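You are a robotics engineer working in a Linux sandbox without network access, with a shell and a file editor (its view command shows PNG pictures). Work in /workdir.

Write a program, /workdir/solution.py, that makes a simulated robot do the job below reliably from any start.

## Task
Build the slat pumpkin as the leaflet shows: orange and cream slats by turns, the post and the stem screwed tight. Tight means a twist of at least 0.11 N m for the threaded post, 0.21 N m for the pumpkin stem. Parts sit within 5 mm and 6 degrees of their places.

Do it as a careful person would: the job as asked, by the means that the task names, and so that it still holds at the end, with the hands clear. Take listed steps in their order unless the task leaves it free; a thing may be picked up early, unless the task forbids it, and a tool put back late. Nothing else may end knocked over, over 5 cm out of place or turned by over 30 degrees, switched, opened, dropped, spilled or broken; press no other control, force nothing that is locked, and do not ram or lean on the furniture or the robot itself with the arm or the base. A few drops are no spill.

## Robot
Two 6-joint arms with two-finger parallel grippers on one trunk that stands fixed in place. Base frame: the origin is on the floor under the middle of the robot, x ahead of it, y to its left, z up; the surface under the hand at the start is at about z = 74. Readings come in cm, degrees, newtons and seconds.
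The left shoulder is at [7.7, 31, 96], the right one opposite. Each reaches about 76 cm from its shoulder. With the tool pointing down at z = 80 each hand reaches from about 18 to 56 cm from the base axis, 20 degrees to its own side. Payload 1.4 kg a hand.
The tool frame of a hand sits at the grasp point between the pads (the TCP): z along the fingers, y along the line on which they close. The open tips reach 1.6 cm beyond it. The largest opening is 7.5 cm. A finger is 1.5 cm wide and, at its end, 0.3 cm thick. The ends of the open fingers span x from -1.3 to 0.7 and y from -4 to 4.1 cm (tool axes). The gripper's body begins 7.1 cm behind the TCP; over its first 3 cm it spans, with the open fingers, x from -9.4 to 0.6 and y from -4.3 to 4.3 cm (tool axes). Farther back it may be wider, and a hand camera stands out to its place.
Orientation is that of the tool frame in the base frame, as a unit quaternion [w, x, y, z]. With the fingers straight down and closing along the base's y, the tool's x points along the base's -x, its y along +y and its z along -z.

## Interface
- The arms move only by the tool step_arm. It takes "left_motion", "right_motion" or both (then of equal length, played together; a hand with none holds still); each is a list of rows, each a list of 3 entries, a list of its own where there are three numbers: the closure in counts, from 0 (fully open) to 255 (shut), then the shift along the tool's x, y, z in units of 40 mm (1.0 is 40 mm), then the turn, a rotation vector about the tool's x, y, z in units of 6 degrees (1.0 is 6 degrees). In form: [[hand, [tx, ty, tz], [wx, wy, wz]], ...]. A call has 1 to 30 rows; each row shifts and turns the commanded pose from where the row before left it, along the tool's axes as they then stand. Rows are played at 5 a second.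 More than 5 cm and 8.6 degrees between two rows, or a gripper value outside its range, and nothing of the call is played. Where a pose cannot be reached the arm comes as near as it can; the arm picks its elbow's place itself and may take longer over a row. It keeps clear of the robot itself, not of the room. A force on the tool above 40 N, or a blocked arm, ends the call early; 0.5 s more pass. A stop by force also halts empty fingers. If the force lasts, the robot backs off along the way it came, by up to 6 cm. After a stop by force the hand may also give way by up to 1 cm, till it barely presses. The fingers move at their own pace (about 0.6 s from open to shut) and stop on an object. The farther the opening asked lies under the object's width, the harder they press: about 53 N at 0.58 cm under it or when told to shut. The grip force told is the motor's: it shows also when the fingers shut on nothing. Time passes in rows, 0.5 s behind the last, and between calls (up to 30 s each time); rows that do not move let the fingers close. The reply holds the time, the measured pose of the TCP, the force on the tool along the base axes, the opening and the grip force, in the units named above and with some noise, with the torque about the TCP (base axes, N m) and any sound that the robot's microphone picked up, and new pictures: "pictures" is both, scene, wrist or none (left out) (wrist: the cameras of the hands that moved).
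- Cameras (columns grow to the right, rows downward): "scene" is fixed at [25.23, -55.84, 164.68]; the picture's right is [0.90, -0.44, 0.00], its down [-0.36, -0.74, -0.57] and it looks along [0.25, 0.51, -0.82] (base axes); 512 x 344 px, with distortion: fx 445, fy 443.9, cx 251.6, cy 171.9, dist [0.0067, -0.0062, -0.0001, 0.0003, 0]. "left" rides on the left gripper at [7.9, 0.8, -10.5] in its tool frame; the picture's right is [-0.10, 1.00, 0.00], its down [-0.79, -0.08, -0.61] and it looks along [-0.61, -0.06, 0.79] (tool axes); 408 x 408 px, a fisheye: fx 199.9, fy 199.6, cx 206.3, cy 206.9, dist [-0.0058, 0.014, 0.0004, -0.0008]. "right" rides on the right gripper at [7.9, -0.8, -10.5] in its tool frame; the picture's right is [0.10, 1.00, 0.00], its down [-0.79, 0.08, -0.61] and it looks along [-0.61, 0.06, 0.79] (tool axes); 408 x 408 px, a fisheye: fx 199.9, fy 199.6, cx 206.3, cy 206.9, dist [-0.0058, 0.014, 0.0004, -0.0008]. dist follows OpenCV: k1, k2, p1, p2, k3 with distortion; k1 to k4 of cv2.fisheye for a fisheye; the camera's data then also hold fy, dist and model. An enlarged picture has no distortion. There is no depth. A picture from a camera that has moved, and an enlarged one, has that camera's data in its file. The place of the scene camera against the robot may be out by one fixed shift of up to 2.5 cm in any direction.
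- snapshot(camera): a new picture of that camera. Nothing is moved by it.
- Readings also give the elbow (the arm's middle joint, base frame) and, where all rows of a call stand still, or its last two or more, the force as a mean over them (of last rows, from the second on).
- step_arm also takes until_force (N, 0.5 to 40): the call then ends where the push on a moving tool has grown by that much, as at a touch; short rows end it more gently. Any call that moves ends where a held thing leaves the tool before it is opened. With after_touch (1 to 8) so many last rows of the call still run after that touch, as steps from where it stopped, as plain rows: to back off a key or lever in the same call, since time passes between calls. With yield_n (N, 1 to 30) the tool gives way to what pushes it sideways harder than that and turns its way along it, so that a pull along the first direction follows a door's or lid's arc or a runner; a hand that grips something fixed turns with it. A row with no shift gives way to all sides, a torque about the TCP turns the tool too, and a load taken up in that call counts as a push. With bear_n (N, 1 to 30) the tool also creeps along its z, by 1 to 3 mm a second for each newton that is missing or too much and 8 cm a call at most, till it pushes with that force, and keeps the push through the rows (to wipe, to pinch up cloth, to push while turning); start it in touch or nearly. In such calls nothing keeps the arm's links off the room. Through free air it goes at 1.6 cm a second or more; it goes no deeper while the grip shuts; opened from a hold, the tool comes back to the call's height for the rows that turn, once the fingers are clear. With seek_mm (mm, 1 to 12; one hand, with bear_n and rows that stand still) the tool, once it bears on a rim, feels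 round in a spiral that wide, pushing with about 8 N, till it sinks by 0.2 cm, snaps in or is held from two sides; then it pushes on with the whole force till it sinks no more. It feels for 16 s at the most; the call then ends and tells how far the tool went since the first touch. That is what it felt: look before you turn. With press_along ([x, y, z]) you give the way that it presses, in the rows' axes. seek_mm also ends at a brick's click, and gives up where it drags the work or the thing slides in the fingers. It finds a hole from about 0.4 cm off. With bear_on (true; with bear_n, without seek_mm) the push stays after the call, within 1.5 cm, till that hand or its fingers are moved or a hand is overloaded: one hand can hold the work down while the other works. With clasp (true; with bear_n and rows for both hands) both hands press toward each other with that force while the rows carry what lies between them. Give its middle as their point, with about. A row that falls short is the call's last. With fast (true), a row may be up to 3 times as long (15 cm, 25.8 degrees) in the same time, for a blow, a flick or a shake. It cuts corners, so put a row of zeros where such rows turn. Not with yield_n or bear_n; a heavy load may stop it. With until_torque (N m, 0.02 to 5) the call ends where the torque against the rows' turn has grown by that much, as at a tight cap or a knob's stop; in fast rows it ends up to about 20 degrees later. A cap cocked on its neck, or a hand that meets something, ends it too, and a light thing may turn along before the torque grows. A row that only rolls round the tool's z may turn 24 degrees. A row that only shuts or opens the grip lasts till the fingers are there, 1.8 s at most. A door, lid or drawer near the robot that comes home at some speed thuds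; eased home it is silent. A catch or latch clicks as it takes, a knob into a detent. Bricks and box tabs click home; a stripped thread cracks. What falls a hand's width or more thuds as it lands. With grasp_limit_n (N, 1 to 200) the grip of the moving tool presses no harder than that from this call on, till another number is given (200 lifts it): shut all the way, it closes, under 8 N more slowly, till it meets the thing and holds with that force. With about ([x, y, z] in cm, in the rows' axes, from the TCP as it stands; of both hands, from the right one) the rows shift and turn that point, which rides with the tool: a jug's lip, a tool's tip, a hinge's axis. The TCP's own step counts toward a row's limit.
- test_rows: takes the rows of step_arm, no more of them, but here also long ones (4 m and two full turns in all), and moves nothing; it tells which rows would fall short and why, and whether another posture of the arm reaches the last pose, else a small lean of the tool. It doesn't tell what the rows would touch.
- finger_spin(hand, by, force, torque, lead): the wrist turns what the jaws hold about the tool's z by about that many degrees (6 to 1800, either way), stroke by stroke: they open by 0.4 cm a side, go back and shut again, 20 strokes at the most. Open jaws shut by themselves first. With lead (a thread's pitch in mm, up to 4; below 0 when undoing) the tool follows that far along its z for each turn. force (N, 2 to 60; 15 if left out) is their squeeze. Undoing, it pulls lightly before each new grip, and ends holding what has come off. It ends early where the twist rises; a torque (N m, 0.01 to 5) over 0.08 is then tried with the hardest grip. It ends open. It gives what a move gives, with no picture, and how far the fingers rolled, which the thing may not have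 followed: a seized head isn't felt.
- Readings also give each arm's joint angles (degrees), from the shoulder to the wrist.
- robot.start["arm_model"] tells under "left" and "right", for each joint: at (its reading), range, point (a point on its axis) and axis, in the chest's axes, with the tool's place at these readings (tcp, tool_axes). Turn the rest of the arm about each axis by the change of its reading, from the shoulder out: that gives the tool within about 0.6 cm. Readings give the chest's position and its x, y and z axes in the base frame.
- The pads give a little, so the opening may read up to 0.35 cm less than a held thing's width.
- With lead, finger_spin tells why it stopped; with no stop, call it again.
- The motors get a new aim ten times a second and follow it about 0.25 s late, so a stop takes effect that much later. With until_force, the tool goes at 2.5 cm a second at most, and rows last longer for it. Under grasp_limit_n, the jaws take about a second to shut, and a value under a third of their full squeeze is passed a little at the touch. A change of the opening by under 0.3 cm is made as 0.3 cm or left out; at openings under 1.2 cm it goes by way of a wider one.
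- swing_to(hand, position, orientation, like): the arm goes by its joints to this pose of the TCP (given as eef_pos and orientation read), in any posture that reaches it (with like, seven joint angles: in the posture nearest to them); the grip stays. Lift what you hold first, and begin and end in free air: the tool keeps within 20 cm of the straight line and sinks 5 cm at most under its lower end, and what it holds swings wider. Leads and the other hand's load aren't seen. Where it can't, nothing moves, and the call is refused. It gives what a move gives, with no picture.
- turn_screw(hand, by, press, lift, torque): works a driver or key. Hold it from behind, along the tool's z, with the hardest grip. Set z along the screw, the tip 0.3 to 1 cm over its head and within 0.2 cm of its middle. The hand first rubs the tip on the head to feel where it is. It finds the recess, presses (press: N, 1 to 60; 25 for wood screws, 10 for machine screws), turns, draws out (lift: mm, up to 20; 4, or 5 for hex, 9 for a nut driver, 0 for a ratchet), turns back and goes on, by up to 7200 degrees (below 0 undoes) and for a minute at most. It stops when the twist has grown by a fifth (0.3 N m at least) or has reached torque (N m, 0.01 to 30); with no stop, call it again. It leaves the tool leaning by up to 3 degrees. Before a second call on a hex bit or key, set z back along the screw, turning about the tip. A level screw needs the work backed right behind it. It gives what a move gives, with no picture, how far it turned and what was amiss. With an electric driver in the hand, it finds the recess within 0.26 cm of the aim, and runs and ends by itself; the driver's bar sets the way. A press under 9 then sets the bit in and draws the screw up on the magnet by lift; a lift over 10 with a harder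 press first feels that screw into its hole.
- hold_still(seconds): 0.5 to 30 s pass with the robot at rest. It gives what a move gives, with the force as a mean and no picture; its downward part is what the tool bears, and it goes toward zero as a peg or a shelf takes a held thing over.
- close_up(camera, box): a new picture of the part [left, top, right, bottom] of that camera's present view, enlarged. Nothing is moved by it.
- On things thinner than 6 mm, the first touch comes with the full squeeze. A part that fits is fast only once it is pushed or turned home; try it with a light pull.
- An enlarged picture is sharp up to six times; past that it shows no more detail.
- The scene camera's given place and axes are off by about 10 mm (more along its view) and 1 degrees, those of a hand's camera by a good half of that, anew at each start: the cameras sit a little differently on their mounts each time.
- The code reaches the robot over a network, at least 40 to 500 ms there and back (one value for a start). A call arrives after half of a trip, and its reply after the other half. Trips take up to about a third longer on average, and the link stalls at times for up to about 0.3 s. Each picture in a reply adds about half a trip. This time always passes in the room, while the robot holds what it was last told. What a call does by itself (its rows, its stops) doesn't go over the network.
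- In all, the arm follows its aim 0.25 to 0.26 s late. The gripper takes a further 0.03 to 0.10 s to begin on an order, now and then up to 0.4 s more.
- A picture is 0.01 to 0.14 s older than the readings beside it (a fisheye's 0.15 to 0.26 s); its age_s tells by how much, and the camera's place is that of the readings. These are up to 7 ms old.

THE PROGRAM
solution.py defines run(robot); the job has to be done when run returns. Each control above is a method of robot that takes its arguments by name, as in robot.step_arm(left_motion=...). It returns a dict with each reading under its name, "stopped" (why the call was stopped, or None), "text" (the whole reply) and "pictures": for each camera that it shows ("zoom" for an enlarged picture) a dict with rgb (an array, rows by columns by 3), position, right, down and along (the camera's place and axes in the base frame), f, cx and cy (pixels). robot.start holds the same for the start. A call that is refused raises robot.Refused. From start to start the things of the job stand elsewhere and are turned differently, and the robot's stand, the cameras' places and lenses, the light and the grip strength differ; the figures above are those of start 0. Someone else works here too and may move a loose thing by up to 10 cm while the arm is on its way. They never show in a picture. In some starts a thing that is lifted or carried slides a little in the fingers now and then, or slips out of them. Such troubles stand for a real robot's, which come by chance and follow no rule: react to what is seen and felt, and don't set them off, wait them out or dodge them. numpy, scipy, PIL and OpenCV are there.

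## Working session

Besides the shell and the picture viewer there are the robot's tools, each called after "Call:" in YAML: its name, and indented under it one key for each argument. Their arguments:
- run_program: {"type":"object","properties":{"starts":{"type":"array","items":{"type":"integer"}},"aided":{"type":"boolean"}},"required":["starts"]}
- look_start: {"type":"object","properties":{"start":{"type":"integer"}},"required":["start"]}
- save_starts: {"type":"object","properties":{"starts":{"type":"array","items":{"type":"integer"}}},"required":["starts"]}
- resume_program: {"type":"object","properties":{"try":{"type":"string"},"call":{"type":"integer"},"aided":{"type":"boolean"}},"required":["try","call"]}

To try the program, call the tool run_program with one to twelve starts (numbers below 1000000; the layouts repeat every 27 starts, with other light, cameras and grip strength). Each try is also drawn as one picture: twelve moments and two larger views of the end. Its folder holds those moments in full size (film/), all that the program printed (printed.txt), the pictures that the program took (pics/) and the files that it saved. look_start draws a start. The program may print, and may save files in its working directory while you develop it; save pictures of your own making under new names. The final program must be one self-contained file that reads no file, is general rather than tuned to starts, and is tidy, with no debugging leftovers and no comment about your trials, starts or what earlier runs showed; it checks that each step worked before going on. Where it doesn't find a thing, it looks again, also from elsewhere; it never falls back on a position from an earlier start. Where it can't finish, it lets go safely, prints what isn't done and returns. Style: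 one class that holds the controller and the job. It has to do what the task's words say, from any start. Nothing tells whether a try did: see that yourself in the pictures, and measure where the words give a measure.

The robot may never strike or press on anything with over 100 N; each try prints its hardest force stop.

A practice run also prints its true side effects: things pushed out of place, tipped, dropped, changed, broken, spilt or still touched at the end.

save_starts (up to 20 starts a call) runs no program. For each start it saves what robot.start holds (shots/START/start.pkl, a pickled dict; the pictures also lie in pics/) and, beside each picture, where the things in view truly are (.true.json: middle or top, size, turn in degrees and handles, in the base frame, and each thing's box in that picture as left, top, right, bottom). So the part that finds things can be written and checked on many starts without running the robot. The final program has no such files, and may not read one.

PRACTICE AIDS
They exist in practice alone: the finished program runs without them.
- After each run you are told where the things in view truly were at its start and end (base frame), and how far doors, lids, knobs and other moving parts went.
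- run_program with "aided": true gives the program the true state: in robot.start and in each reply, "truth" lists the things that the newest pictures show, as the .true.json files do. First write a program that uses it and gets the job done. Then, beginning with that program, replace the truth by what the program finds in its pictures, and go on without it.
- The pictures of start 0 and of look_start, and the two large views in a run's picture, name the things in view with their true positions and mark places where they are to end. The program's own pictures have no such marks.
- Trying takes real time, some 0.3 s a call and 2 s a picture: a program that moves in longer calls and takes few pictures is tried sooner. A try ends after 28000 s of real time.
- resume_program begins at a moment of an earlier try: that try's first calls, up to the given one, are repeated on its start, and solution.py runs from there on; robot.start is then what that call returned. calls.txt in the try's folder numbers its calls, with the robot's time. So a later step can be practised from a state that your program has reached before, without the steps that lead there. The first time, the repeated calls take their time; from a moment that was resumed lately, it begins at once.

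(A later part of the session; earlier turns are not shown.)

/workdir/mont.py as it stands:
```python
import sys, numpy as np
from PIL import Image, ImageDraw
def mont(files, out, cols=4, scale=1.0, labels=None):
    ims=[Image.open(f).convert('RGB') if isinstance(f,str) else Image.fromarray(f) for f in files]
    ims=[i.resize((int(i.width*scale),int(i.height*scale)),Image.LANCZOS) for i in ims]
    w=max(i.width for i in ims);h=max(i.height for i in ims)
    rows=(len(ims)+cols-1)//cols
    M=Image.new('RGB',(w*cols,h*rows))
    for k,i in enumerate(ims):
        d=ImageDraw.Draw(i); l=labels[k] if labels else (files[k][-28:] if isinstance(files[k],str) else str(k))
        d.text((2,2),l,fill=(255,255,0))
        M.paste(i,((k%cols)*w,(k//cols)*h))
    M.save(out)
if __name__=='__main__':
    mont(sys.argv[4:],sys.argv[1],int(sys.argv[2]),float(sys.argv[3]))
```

View /workdir/m1.png

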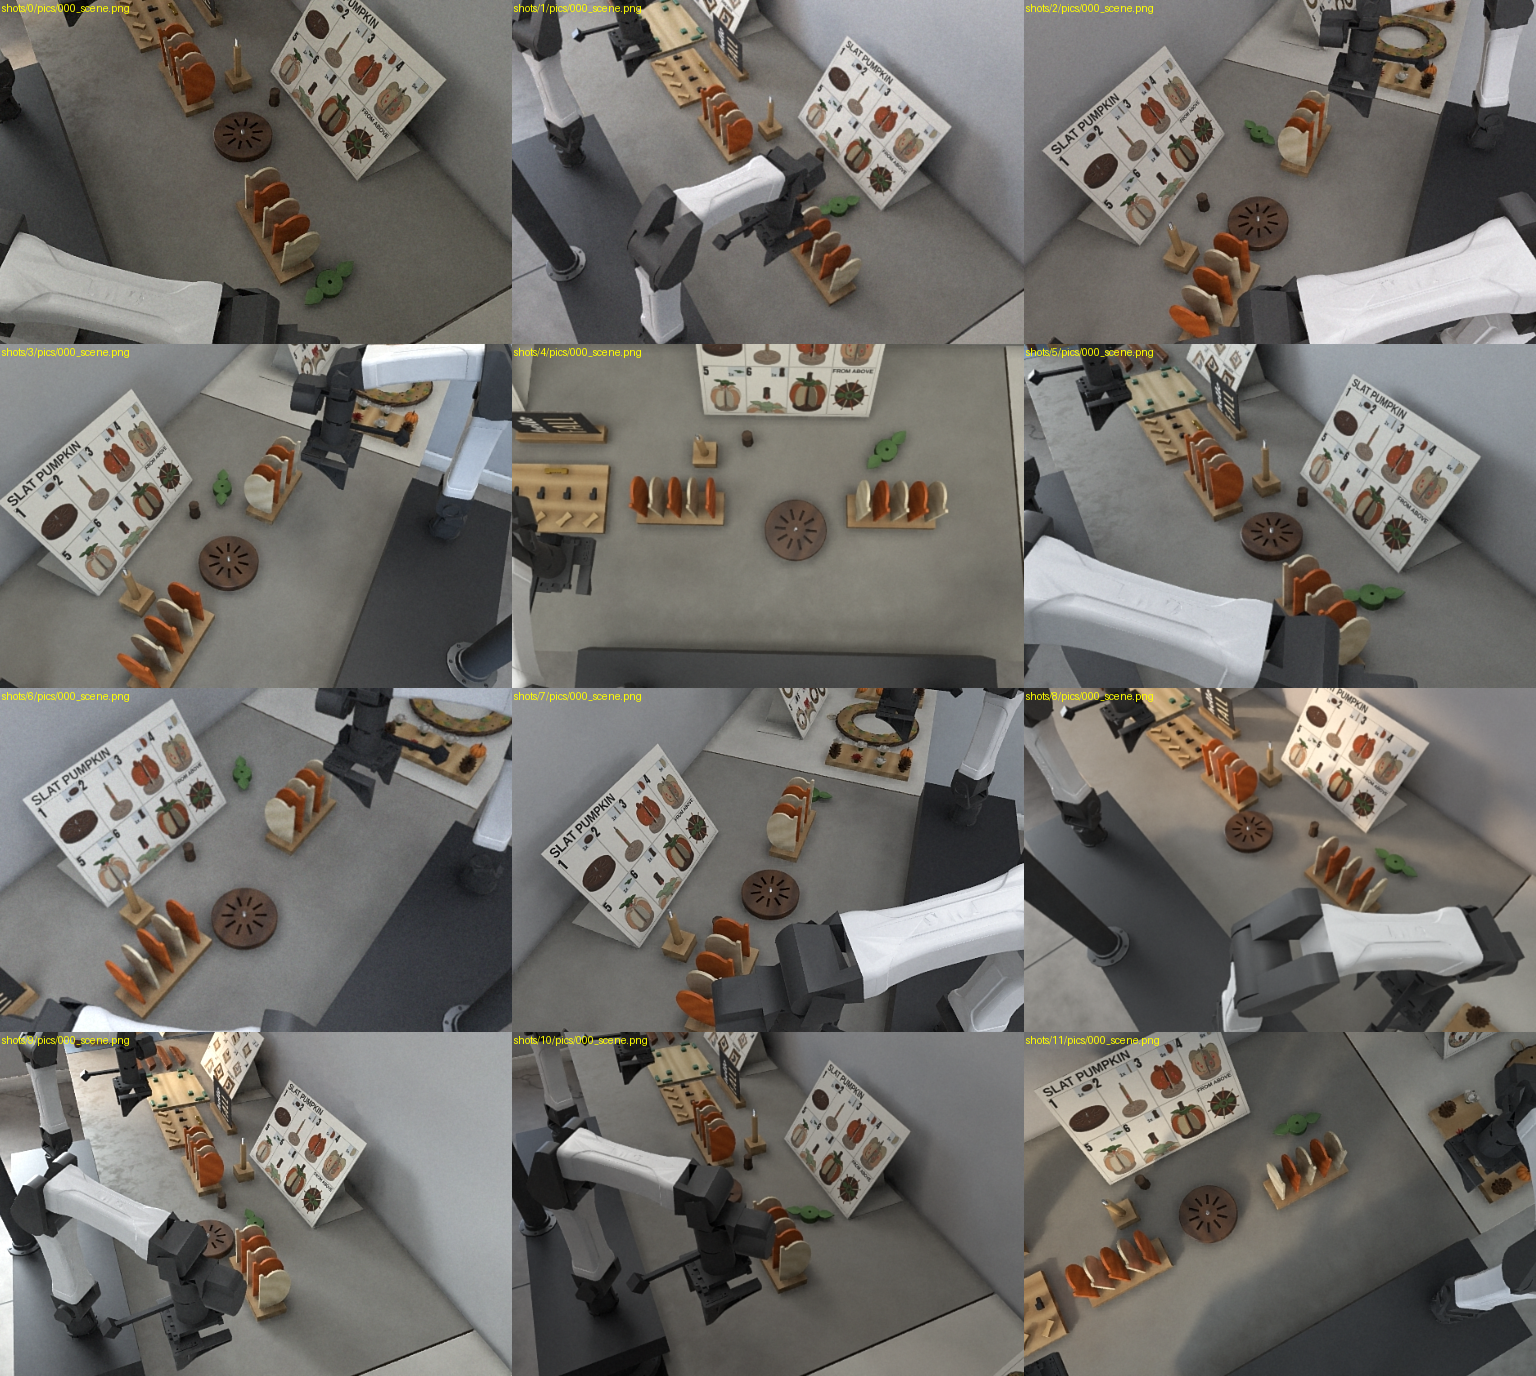

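View /workdir/m2.png

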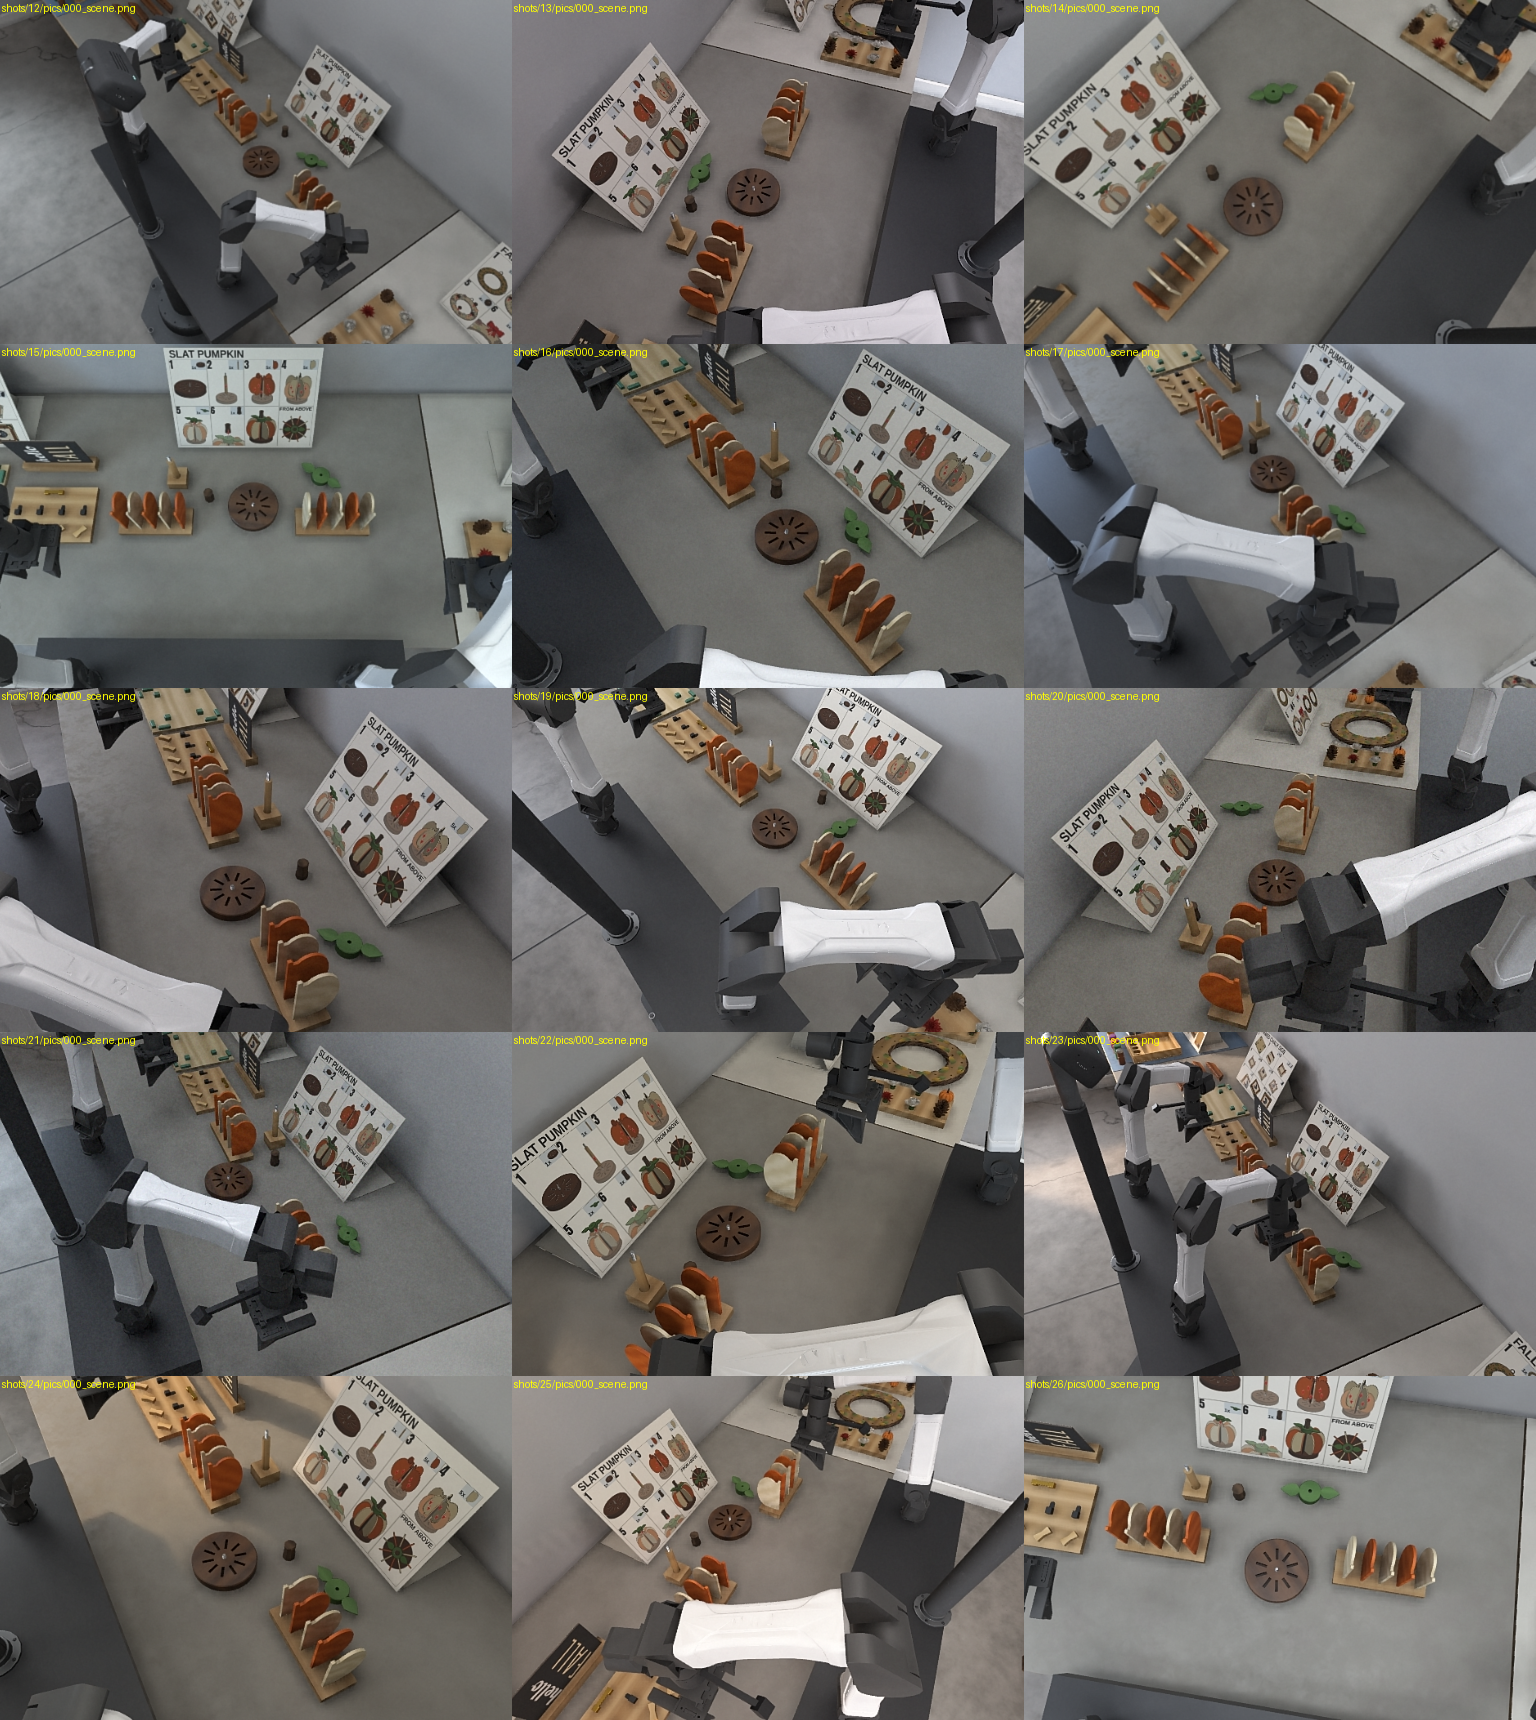

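```bash
cd /workdir; cat > solution.py <<'E'
import numpy as np, pickle
from PIL import Image
def run(robot):
    s=robot.start
    print([k for k in s]); print(s.get('truth'))
    print([a for a in dir(robot) if not a.startswith('_')])
    c=s['pictures']['scene']
    def proj(P):
        d=np.array(P)-c['position']
        return np.array([c['cx']+c['f']*(d@c['right'])/(d@c['along']), c['cy']+c['f']*(d@c['down'])/(d@c['along'])])
    T={t['name']:t for t in s['truth']}
    def cu(name,u,v,w,h):
        r=robot.close_up(camera='scene',box=[int(u-w/2),int(v-h/2),int(u+w/2),int(v+h/2)])
        z=r['pictures']['zoom']; print(name,{k:(v if k!='rgb' else v.shape) for k,v in z.items()}); print(r['text'])
        Image.fromarray(z['rgb']).save(name+'.png')
    yo=T['threaded post']['centre'][1]-20
    for i,P in enumerate([[85,yo+14,92],[85,yo-8,92],[79,yo+14,81],[79,yo-8,81]]):
        u,v=proj(P); cu(f'leaf{i}',u,v,100,70)
    u,v=proj([82,yo+2,86]); cu('leafall',u,v,200,140)
    for n in ['slotted disc','threaded post','pumpkin stem','leaf cap','orange pumpkin slat','cream pumpkin slat']:
        u,v=proj(T[n]['centre']); cu(n.replace(' ','_'),u,v,84,84)
E
```

```text
(no output)
```

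Call:
run_program:
  starts: [15,18]
  aided: true

```text
start 15: the program crashed; ended at 1 s after 5 calls; force stops 0; side effects: none; picture: runs/003_start15/film.png
truly, at the start (base frame, cm): slotted disc middle [53.7, -7.7, 75.8], turned 84.0 degrees; orange pumpkin slat middle [50.5, 28.7, 81.7], turned 0.0 degrees; cream pumpkin slat middle [50.5, 24.6, 81.7], turned 0.0 degrees; orange pumpkin slat middle [50.5, -26.4, 81.7], turned 0.0 degrees; cream pumpkin slat middle [50.5, 16.4, 81.7], turned 0.0 degrees; orange pumpkin slat middle [50.5, 20.5, 81.7], turned 0.0 degrees; cream pumpkin slat middle [50.5, -22.3, 81.7], turned 0.0 degrees; orange pumpkin slat middle [50.5, 12.3, 81.7], turned 0.0 degrees; cream pumpkin slat middle [50.5, -38.7, 81.7], turned 0.0 degrees; orange pumpkin slat middle [50.5, -34.6, 81.7], turned 0.0 degrees; cream pumpkin slat middle [50.5, -30.5, 81.7], turned 0.0 degrees; leaf cap middle [63.6, -28.1, 75.1], turned 55.0 degrees; threaded post middle [62.5, 15.0, 82.2], turned -90.0 degrees; pumpkin stem middle [56.7, 5.4, 76.4], turned 34.0 degrees; bow tie joiner middle [45.5, 41.9, 75.6], turned -90.0 degrees; bow tie joiner middle [45.5, 48.3, 75.6], turned -90.0 degrees
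truly, at the end (base frame, cm): slotted disc middle [53.7, -7.7, 75.8], turned 84.0 degrees; orange pumpkin slat middle [50.5, 28.7, 81.7], turned 0.0 degrees; cream pumpkin slat middle [50.5, 24.6, 81.7], turned 0.0 degrees; orange pumpkin slat middle [50.5, -26.4, 81.7], turned 0.0 degrees; cream pumpkin slat middle [50.5, 16.4, 81.7], turned 0.0 degrees; orange pumpkin slat middle [50.5, 20.5, 81.7], turned 0.0 degrees; cream pumpkin slat middle [50.5, -22.3, 81.7], turned 0.0 degrees; orange pumpkin slat middle [50.5, 12.3, 81.7], turned 0.0 degrees; cream pumpkin slat middle [50.5, -38.7, 81.7], turned 0.0 degrees; orange pumpkin slat middle [50.5, -34.6, 81.7], turned 0.0 degrees; cream pumpkin slat middle [50.5, -30.5, 81.7], turned 0.0 degrees; leaf cap middle [63.6, -28.1, 75.1], turned 55.0 degrees; threaded post middle [62.5, 15.0, 82.2], turned -90.0 degrees; pumpkin stem middle [56.7, 5.4, 76.4], turned 34.0 degrees; bow tie joiner middle [45.5, 41.9, 75.6], turned -90.0 degrees; bow tie joiner middle [45.5, 48.3, 75.6], turned -90.0 degrees
, 'size': [1.9, 1.9, 15.3], 'yaw': -90.0, 'tilt': 0, 'foot_top_z': [74.6, 89.9]}, {'name': 'pumpkin stem', 'centre': [56.7, 5.4, 76.4], 'size': [3.0, 3.0, 4.8], 'yaw': 34.0, 'tilt': 0, 'foot_top_z': [74.0, 78.8]}, {'name': 'bow tie joiner', 'centre': [45.5, 41.9, 75.6], 'size': [3.9, 3.9, 2.1], 'yaw': -90.0, 'tilt': 0, 'foot_top_z': [74.6, 76.7]}, {'name': 'bow tie joiner', 'centre': [45.5, 48.3, 75.6], 'size': [3.9, 3.9, 2.1], 'yaw': -90.0, 'tilt': 0, 'foot_top_z': [74.6, 76.7]}]
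['Refused', 'start']
leaf0 {'position': array([ 16.15,  -7.86, 181.42]), 'right': array([ 0.017 , -0.9999,  0.    ]), 'down': array([-0.9467, -0.0161, -0.3216]), 'along': array([ 0.3216,  0.0055, -0.9469]), 'f': 1862.6, 'cx': 530.1, 'cy': 814.5, 'age_s': 0.072, 'rgb': (346, 512, 3)}
4.93 times; it has an f, cx and cy of its own
leaf1 {'position': array([ 16.15,  -7.86, 181.42]), 'right': array([ 0.017 , -0.9999,  0.    ]), 'down': array([-0.9467, -0.0161, -0.3216]), 'along': array([ 0.3216,  0.0055, -0.9469]), 'f': 1862.6, 'cx': 150.5, 'cy': 809.3, 'age_s': 0.098, 'rgb': (346, 512, 3)}
4.93 times; it has an f, cx and cy of its own
leaf2 {'position': array([ 16.15,  -7.86, 181.42]), 'right': array([ 0.017 , -0.9999,  0.    ]), 'down': array([-0.9467, -0.0161, -0.3216]), 'along': array([ 0.3216,  0.0055, -0.9469]), 'f': 1862.6, 'cx': 515.4, 'cy': 616.9, 'age_s': 0.124, 'rgb': (346, 512, 3)}
4.93 times; it has an f, cx and cy of its own
leaf3 {'position': array([ 16.15,  -7.86, 181.42]), 'right': array([ 0.017 , -0.9999,  0.    ]), 'down': array([-0.9467, -0.0161, -0.3216]), 'along': array([ 0.3216,  0.0055, -0.9469]), 'f': 1862.6, 'cx': 160.1, 'cy': 612.1, 'age_s': 0.073, 'rgb': (346, 512, 3)}
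4.93 times; it has an f, cx and cy of its own
Traceback (most recent call last):
  File "solution.py", line 19, in run
    u,v=proj([82,yo+2,86]); cu('leafall',u,v,200,140)
                            ~~^^^^^^^^^^^^^^^^^^^^^^^
  File "solution.py", line 13, in cu
    r=robot.close_up(camera='scene',box=[int(u-w/2),int(v-h/2),int(u+w/2),int(v+h/2)])
Refused: -5 is not a number from 0 to 344

start 18: the program ran to its end; ended at 3 s after 11 calls; force stops 0; side effects: none; picture: runs/003_start18/film.png
truly, at the start (base frame, cm): slotted disc middle [45.8, 3.8, 75.8], turned 55.0 degrees; orange pumpkin slat middle [50.5, 38.7, 81.7], turned 0.0 degrees; cream pumpkin slat middle [50.5, 34.6, 81.7], turned 0.0 degrees; orange pumpkin slat middle [50.5, -16.4, 81.7], turned 0.0 degrees; cream pumpkin slat middle [50.5, 26.4, 81.7], turned 0.0 degrees; orange pumpkin slat middle [50.5, 30.5, 81.7], turned 0.0 degrees; cream pumpkin slat middle [50.5, -12.3, 81.7], turned 0.0 degrees; orange pumpkin slat middle [50.5, 22.3, 81.7], turned 0.0 degrees; cream pumpkin slat middle [50.5, -28.7, 81.7], turned 0.0 degrees; orange pumpkin slat middle [50.5, -24.6, 81.7], turned 0.0 degrees; cream pumpkin slat middle [50.5, -20.5, 81.7], turned 0.0 degrees; leaf cap middle [63.8, -17.7, 75.1], turned -46.0 degrees; threaded post middle [62.5, 25.0, 82.2], turned -90.0 degrees; pumpkin stem middle [63.1, 4.0, 76.4], turned -26.0 degrees; cone pick middle [22.5, -61.5, 78.1], turned -90.0 degrees; rose pick middle [30.8, -61.4, 77.0], turned -90.0 degrees
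truly, at the end (base frame, cm): slotted disc middle [45.8, 3.8, 75.8], turned 55.0 degrees; orange pumpkin slat middle [50.5, 38.7, 81.7], turned 0.0 degrees; cream pumpkin slat middle [50.5, 34.6, 81.7], turned 0.0 degrees; orange pumpkin slat middle [50.5, -16.4, 81.7], turned 0.0 degrees; cream pumpkin slat middle [50.5, 26.4, 81.7], turned 0.0 degrees; orange pumpkin slat middle [50.5, 30.5, 81.7], turned 0.0 degrees; cream pumpkin slat middle [50.5, -12.3, 81.7], turned 0.0 degrees; orange pumpkin slat middle [50.5, 22.3, 81.7], turned 0.0 degrees; cream pumpkin slat middle [50.5, -28.7, 81.7], turned 0.0 degrees; orange pumpkin slat middle [50.5, -24.6, 81.7], turned 0.0 degrees; cream pumpkin slat middle [50.5, -20.5, 81.7], turned 0.0 degrees; leaf cap middle [63.8, -17.7, 75.1], turned -46.0 degrees; threaded post middle [62.5, 25.0, 82.2], turned -90.0 degrees; pumpkin stem middle [63.1, 4.0, 76.4], turned -26.0 degrees; cone pick middle [22.5, -61.5, 78.1], turned -90.0 degrees; rose pick middle [30.8, -61.4, 77.0], turned -90.0 degrees
24.64, -61.68, 157.74]), 'right': array([ 0.9396, -0.3421,  0.    ]), 'down': array([-0.2506, -0.6882, -0.6808]), 'along': array([ 0.2329,  0.6397, -0.7324]), 'f': 2298.5, 'cx': -410.5, 'cy': 211.7, 'age_s': 0.109, 'rgb': (346, 512, 3)}
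4.93 times; it has an f, cx and cy of its own
leafall {'position': array([ 24.64, -61.68, 157.74]), 'right': array([ 0.9396, -0.3421,  0.    ]), 'down': array([-0.2506, -0.6882, -0.6808]), 'along': array([ 0.2329,  0.6397, -0.7324]), 'f': 1149.3, 'cx': -60.0, 'cy': 308.2, 'age_s': 0.081, 'rgb': (346, 512, 3)}
2.46 times; it has an f, cx and cy of its own
slotted_disc {'position': array([ 24.64, -61.68, 157.74]), 'right': array([ 0.9396, -0.3421,  0.    ]), 'down': array([-0.2506, -0.6882, -0.6808]), 'along': array([ 0.2329,  0.6397, -0.7324]), 'f': 1914.6, 'cx': 303.6, 'cy': 77.7, 'age_s': 0.097, 'rgb': (346, 512, 3)}
4.11 times; it has an f, cx and cy of its own
threaded_post {'position': array([ 24.64, -61.68, 157.74]), 'right': array([ 0.9396, -0.3421,  0.    ]), 'down': array([-0.2506, -0.6882, -0.6808]), 'along': array([ 0.2329,  0.6397, -0.7324]), 'f': 1914.6, 'cx': 164.0, 'cy': 460.2, 'age_s': 0.079, 'rgb': (346, 512, 3)}
4.11 times; it has an f, cx and cy of its own
pumpkin_stem {'position': array([ 24.64, -61.68, 157.74]), 'right': array([ 0.9396, -0.3421,  0.    ]), 'down': array([-0.2506, -0.6882, -0.6808]), 'along': array([ 0.2329,  0.6397, -0.7324]), 'f': 1914.6, 'cx': 20.5, 'cy': 164.0, 'age_s': 0.095, 'rgb': (346, 512, 3)}
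4.11 times; it has an f, cx and cy of its own
leaf_cap {'position': array([ 24.64, -61.68, 157.74]), 'right': array([ 0.9396, -0.3421,  0.    ]), 'down': array([-0.2506, -0.6882, -0.6808]), 'along': array([ 0.2329,  0.6397, -0.7324]), 'f': 1914.6, 'cx': -168.2, 'cy': -144.3, 'age_s': 0.087, 'rgb': (346, 512, 3)}
4.11 times; it has an f, cx and cy of its own
orange_pumpkin_slat {'position': array([ 24.64, -61.68, 157.74]), 'right': array([ 0.9396, -0.3421,  0.    ]), 'down': array([-0.2506, -0.6882, -0.6808]), 'along': array([ 0.2329,  0.6397, -0.7324]), 'f': 1916.5, 'cx': -0.2, 'cy': -268.1, 'age_s': 0.089, 'rgb': (346, 512, 3)}
4.11 times; it has an f, cx and cy of its own
cream_pumpkin_slat {'position': array([ 24.64, -61.68, 157.74]), 'right': array([ 0.9396, -0.3421,  0.    ]), 'down': array([-0.2506, -0.6882, -0.6808]), 'along': array([ 0.2329,  0.6397, -0.7324]), 'f': 1914.6, 'cx': 36.8, 'cy': -193.7, 'age_s': 0.082, 'rgb': (346, 512, 3)}
4.11 times; it has an f, cx and cy of its own
```

```bash
cd /workdir; ls runs/003_start15 runs/003_start15/*/; cat runs/003_start15/calls.txt; python3 mont.py m1.png 2 1.5 runs/003_start15/leaf{0,1,2,3}.png;  python3 mont.py m2.png 3 1.2 runs/003_start18/{leaf0,leaf1,leaf2,leaf3,slotted_disc,threaded_post,pumpkin_stem,leaf_cap,cream_pumpkin_slat}.png
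```

```text
runs/003_start15:
calls.txt
film
film.png
leaf0.png
leaf1.png
leaf2.png
leaf3.png
pics
printed.txt
solution.py

runs/003_start15/film/:
00_0s.png
01_0s.png
02_0s.png
03_0s.png
04_0s.png
05_0s.png
06_1s.png
07_1s.png
08_1s.png
09_1s.png
10_1s.png
11_1s.png

runs/003_start15/pics/:
000_left.json
000_left.png
000_right.json
000_right.png
000_scene.json
000_scene.png
001_zoom.json
001_zoom.png
002_zoom.json
002_zoom.png
003_zoom.json
003_zoom.png
004_zoom.json
004_zoom.png
1 0.0 s close_up
2 0.2 s close_up
3 0.4 s close_up
4 0.5 s close_up
```

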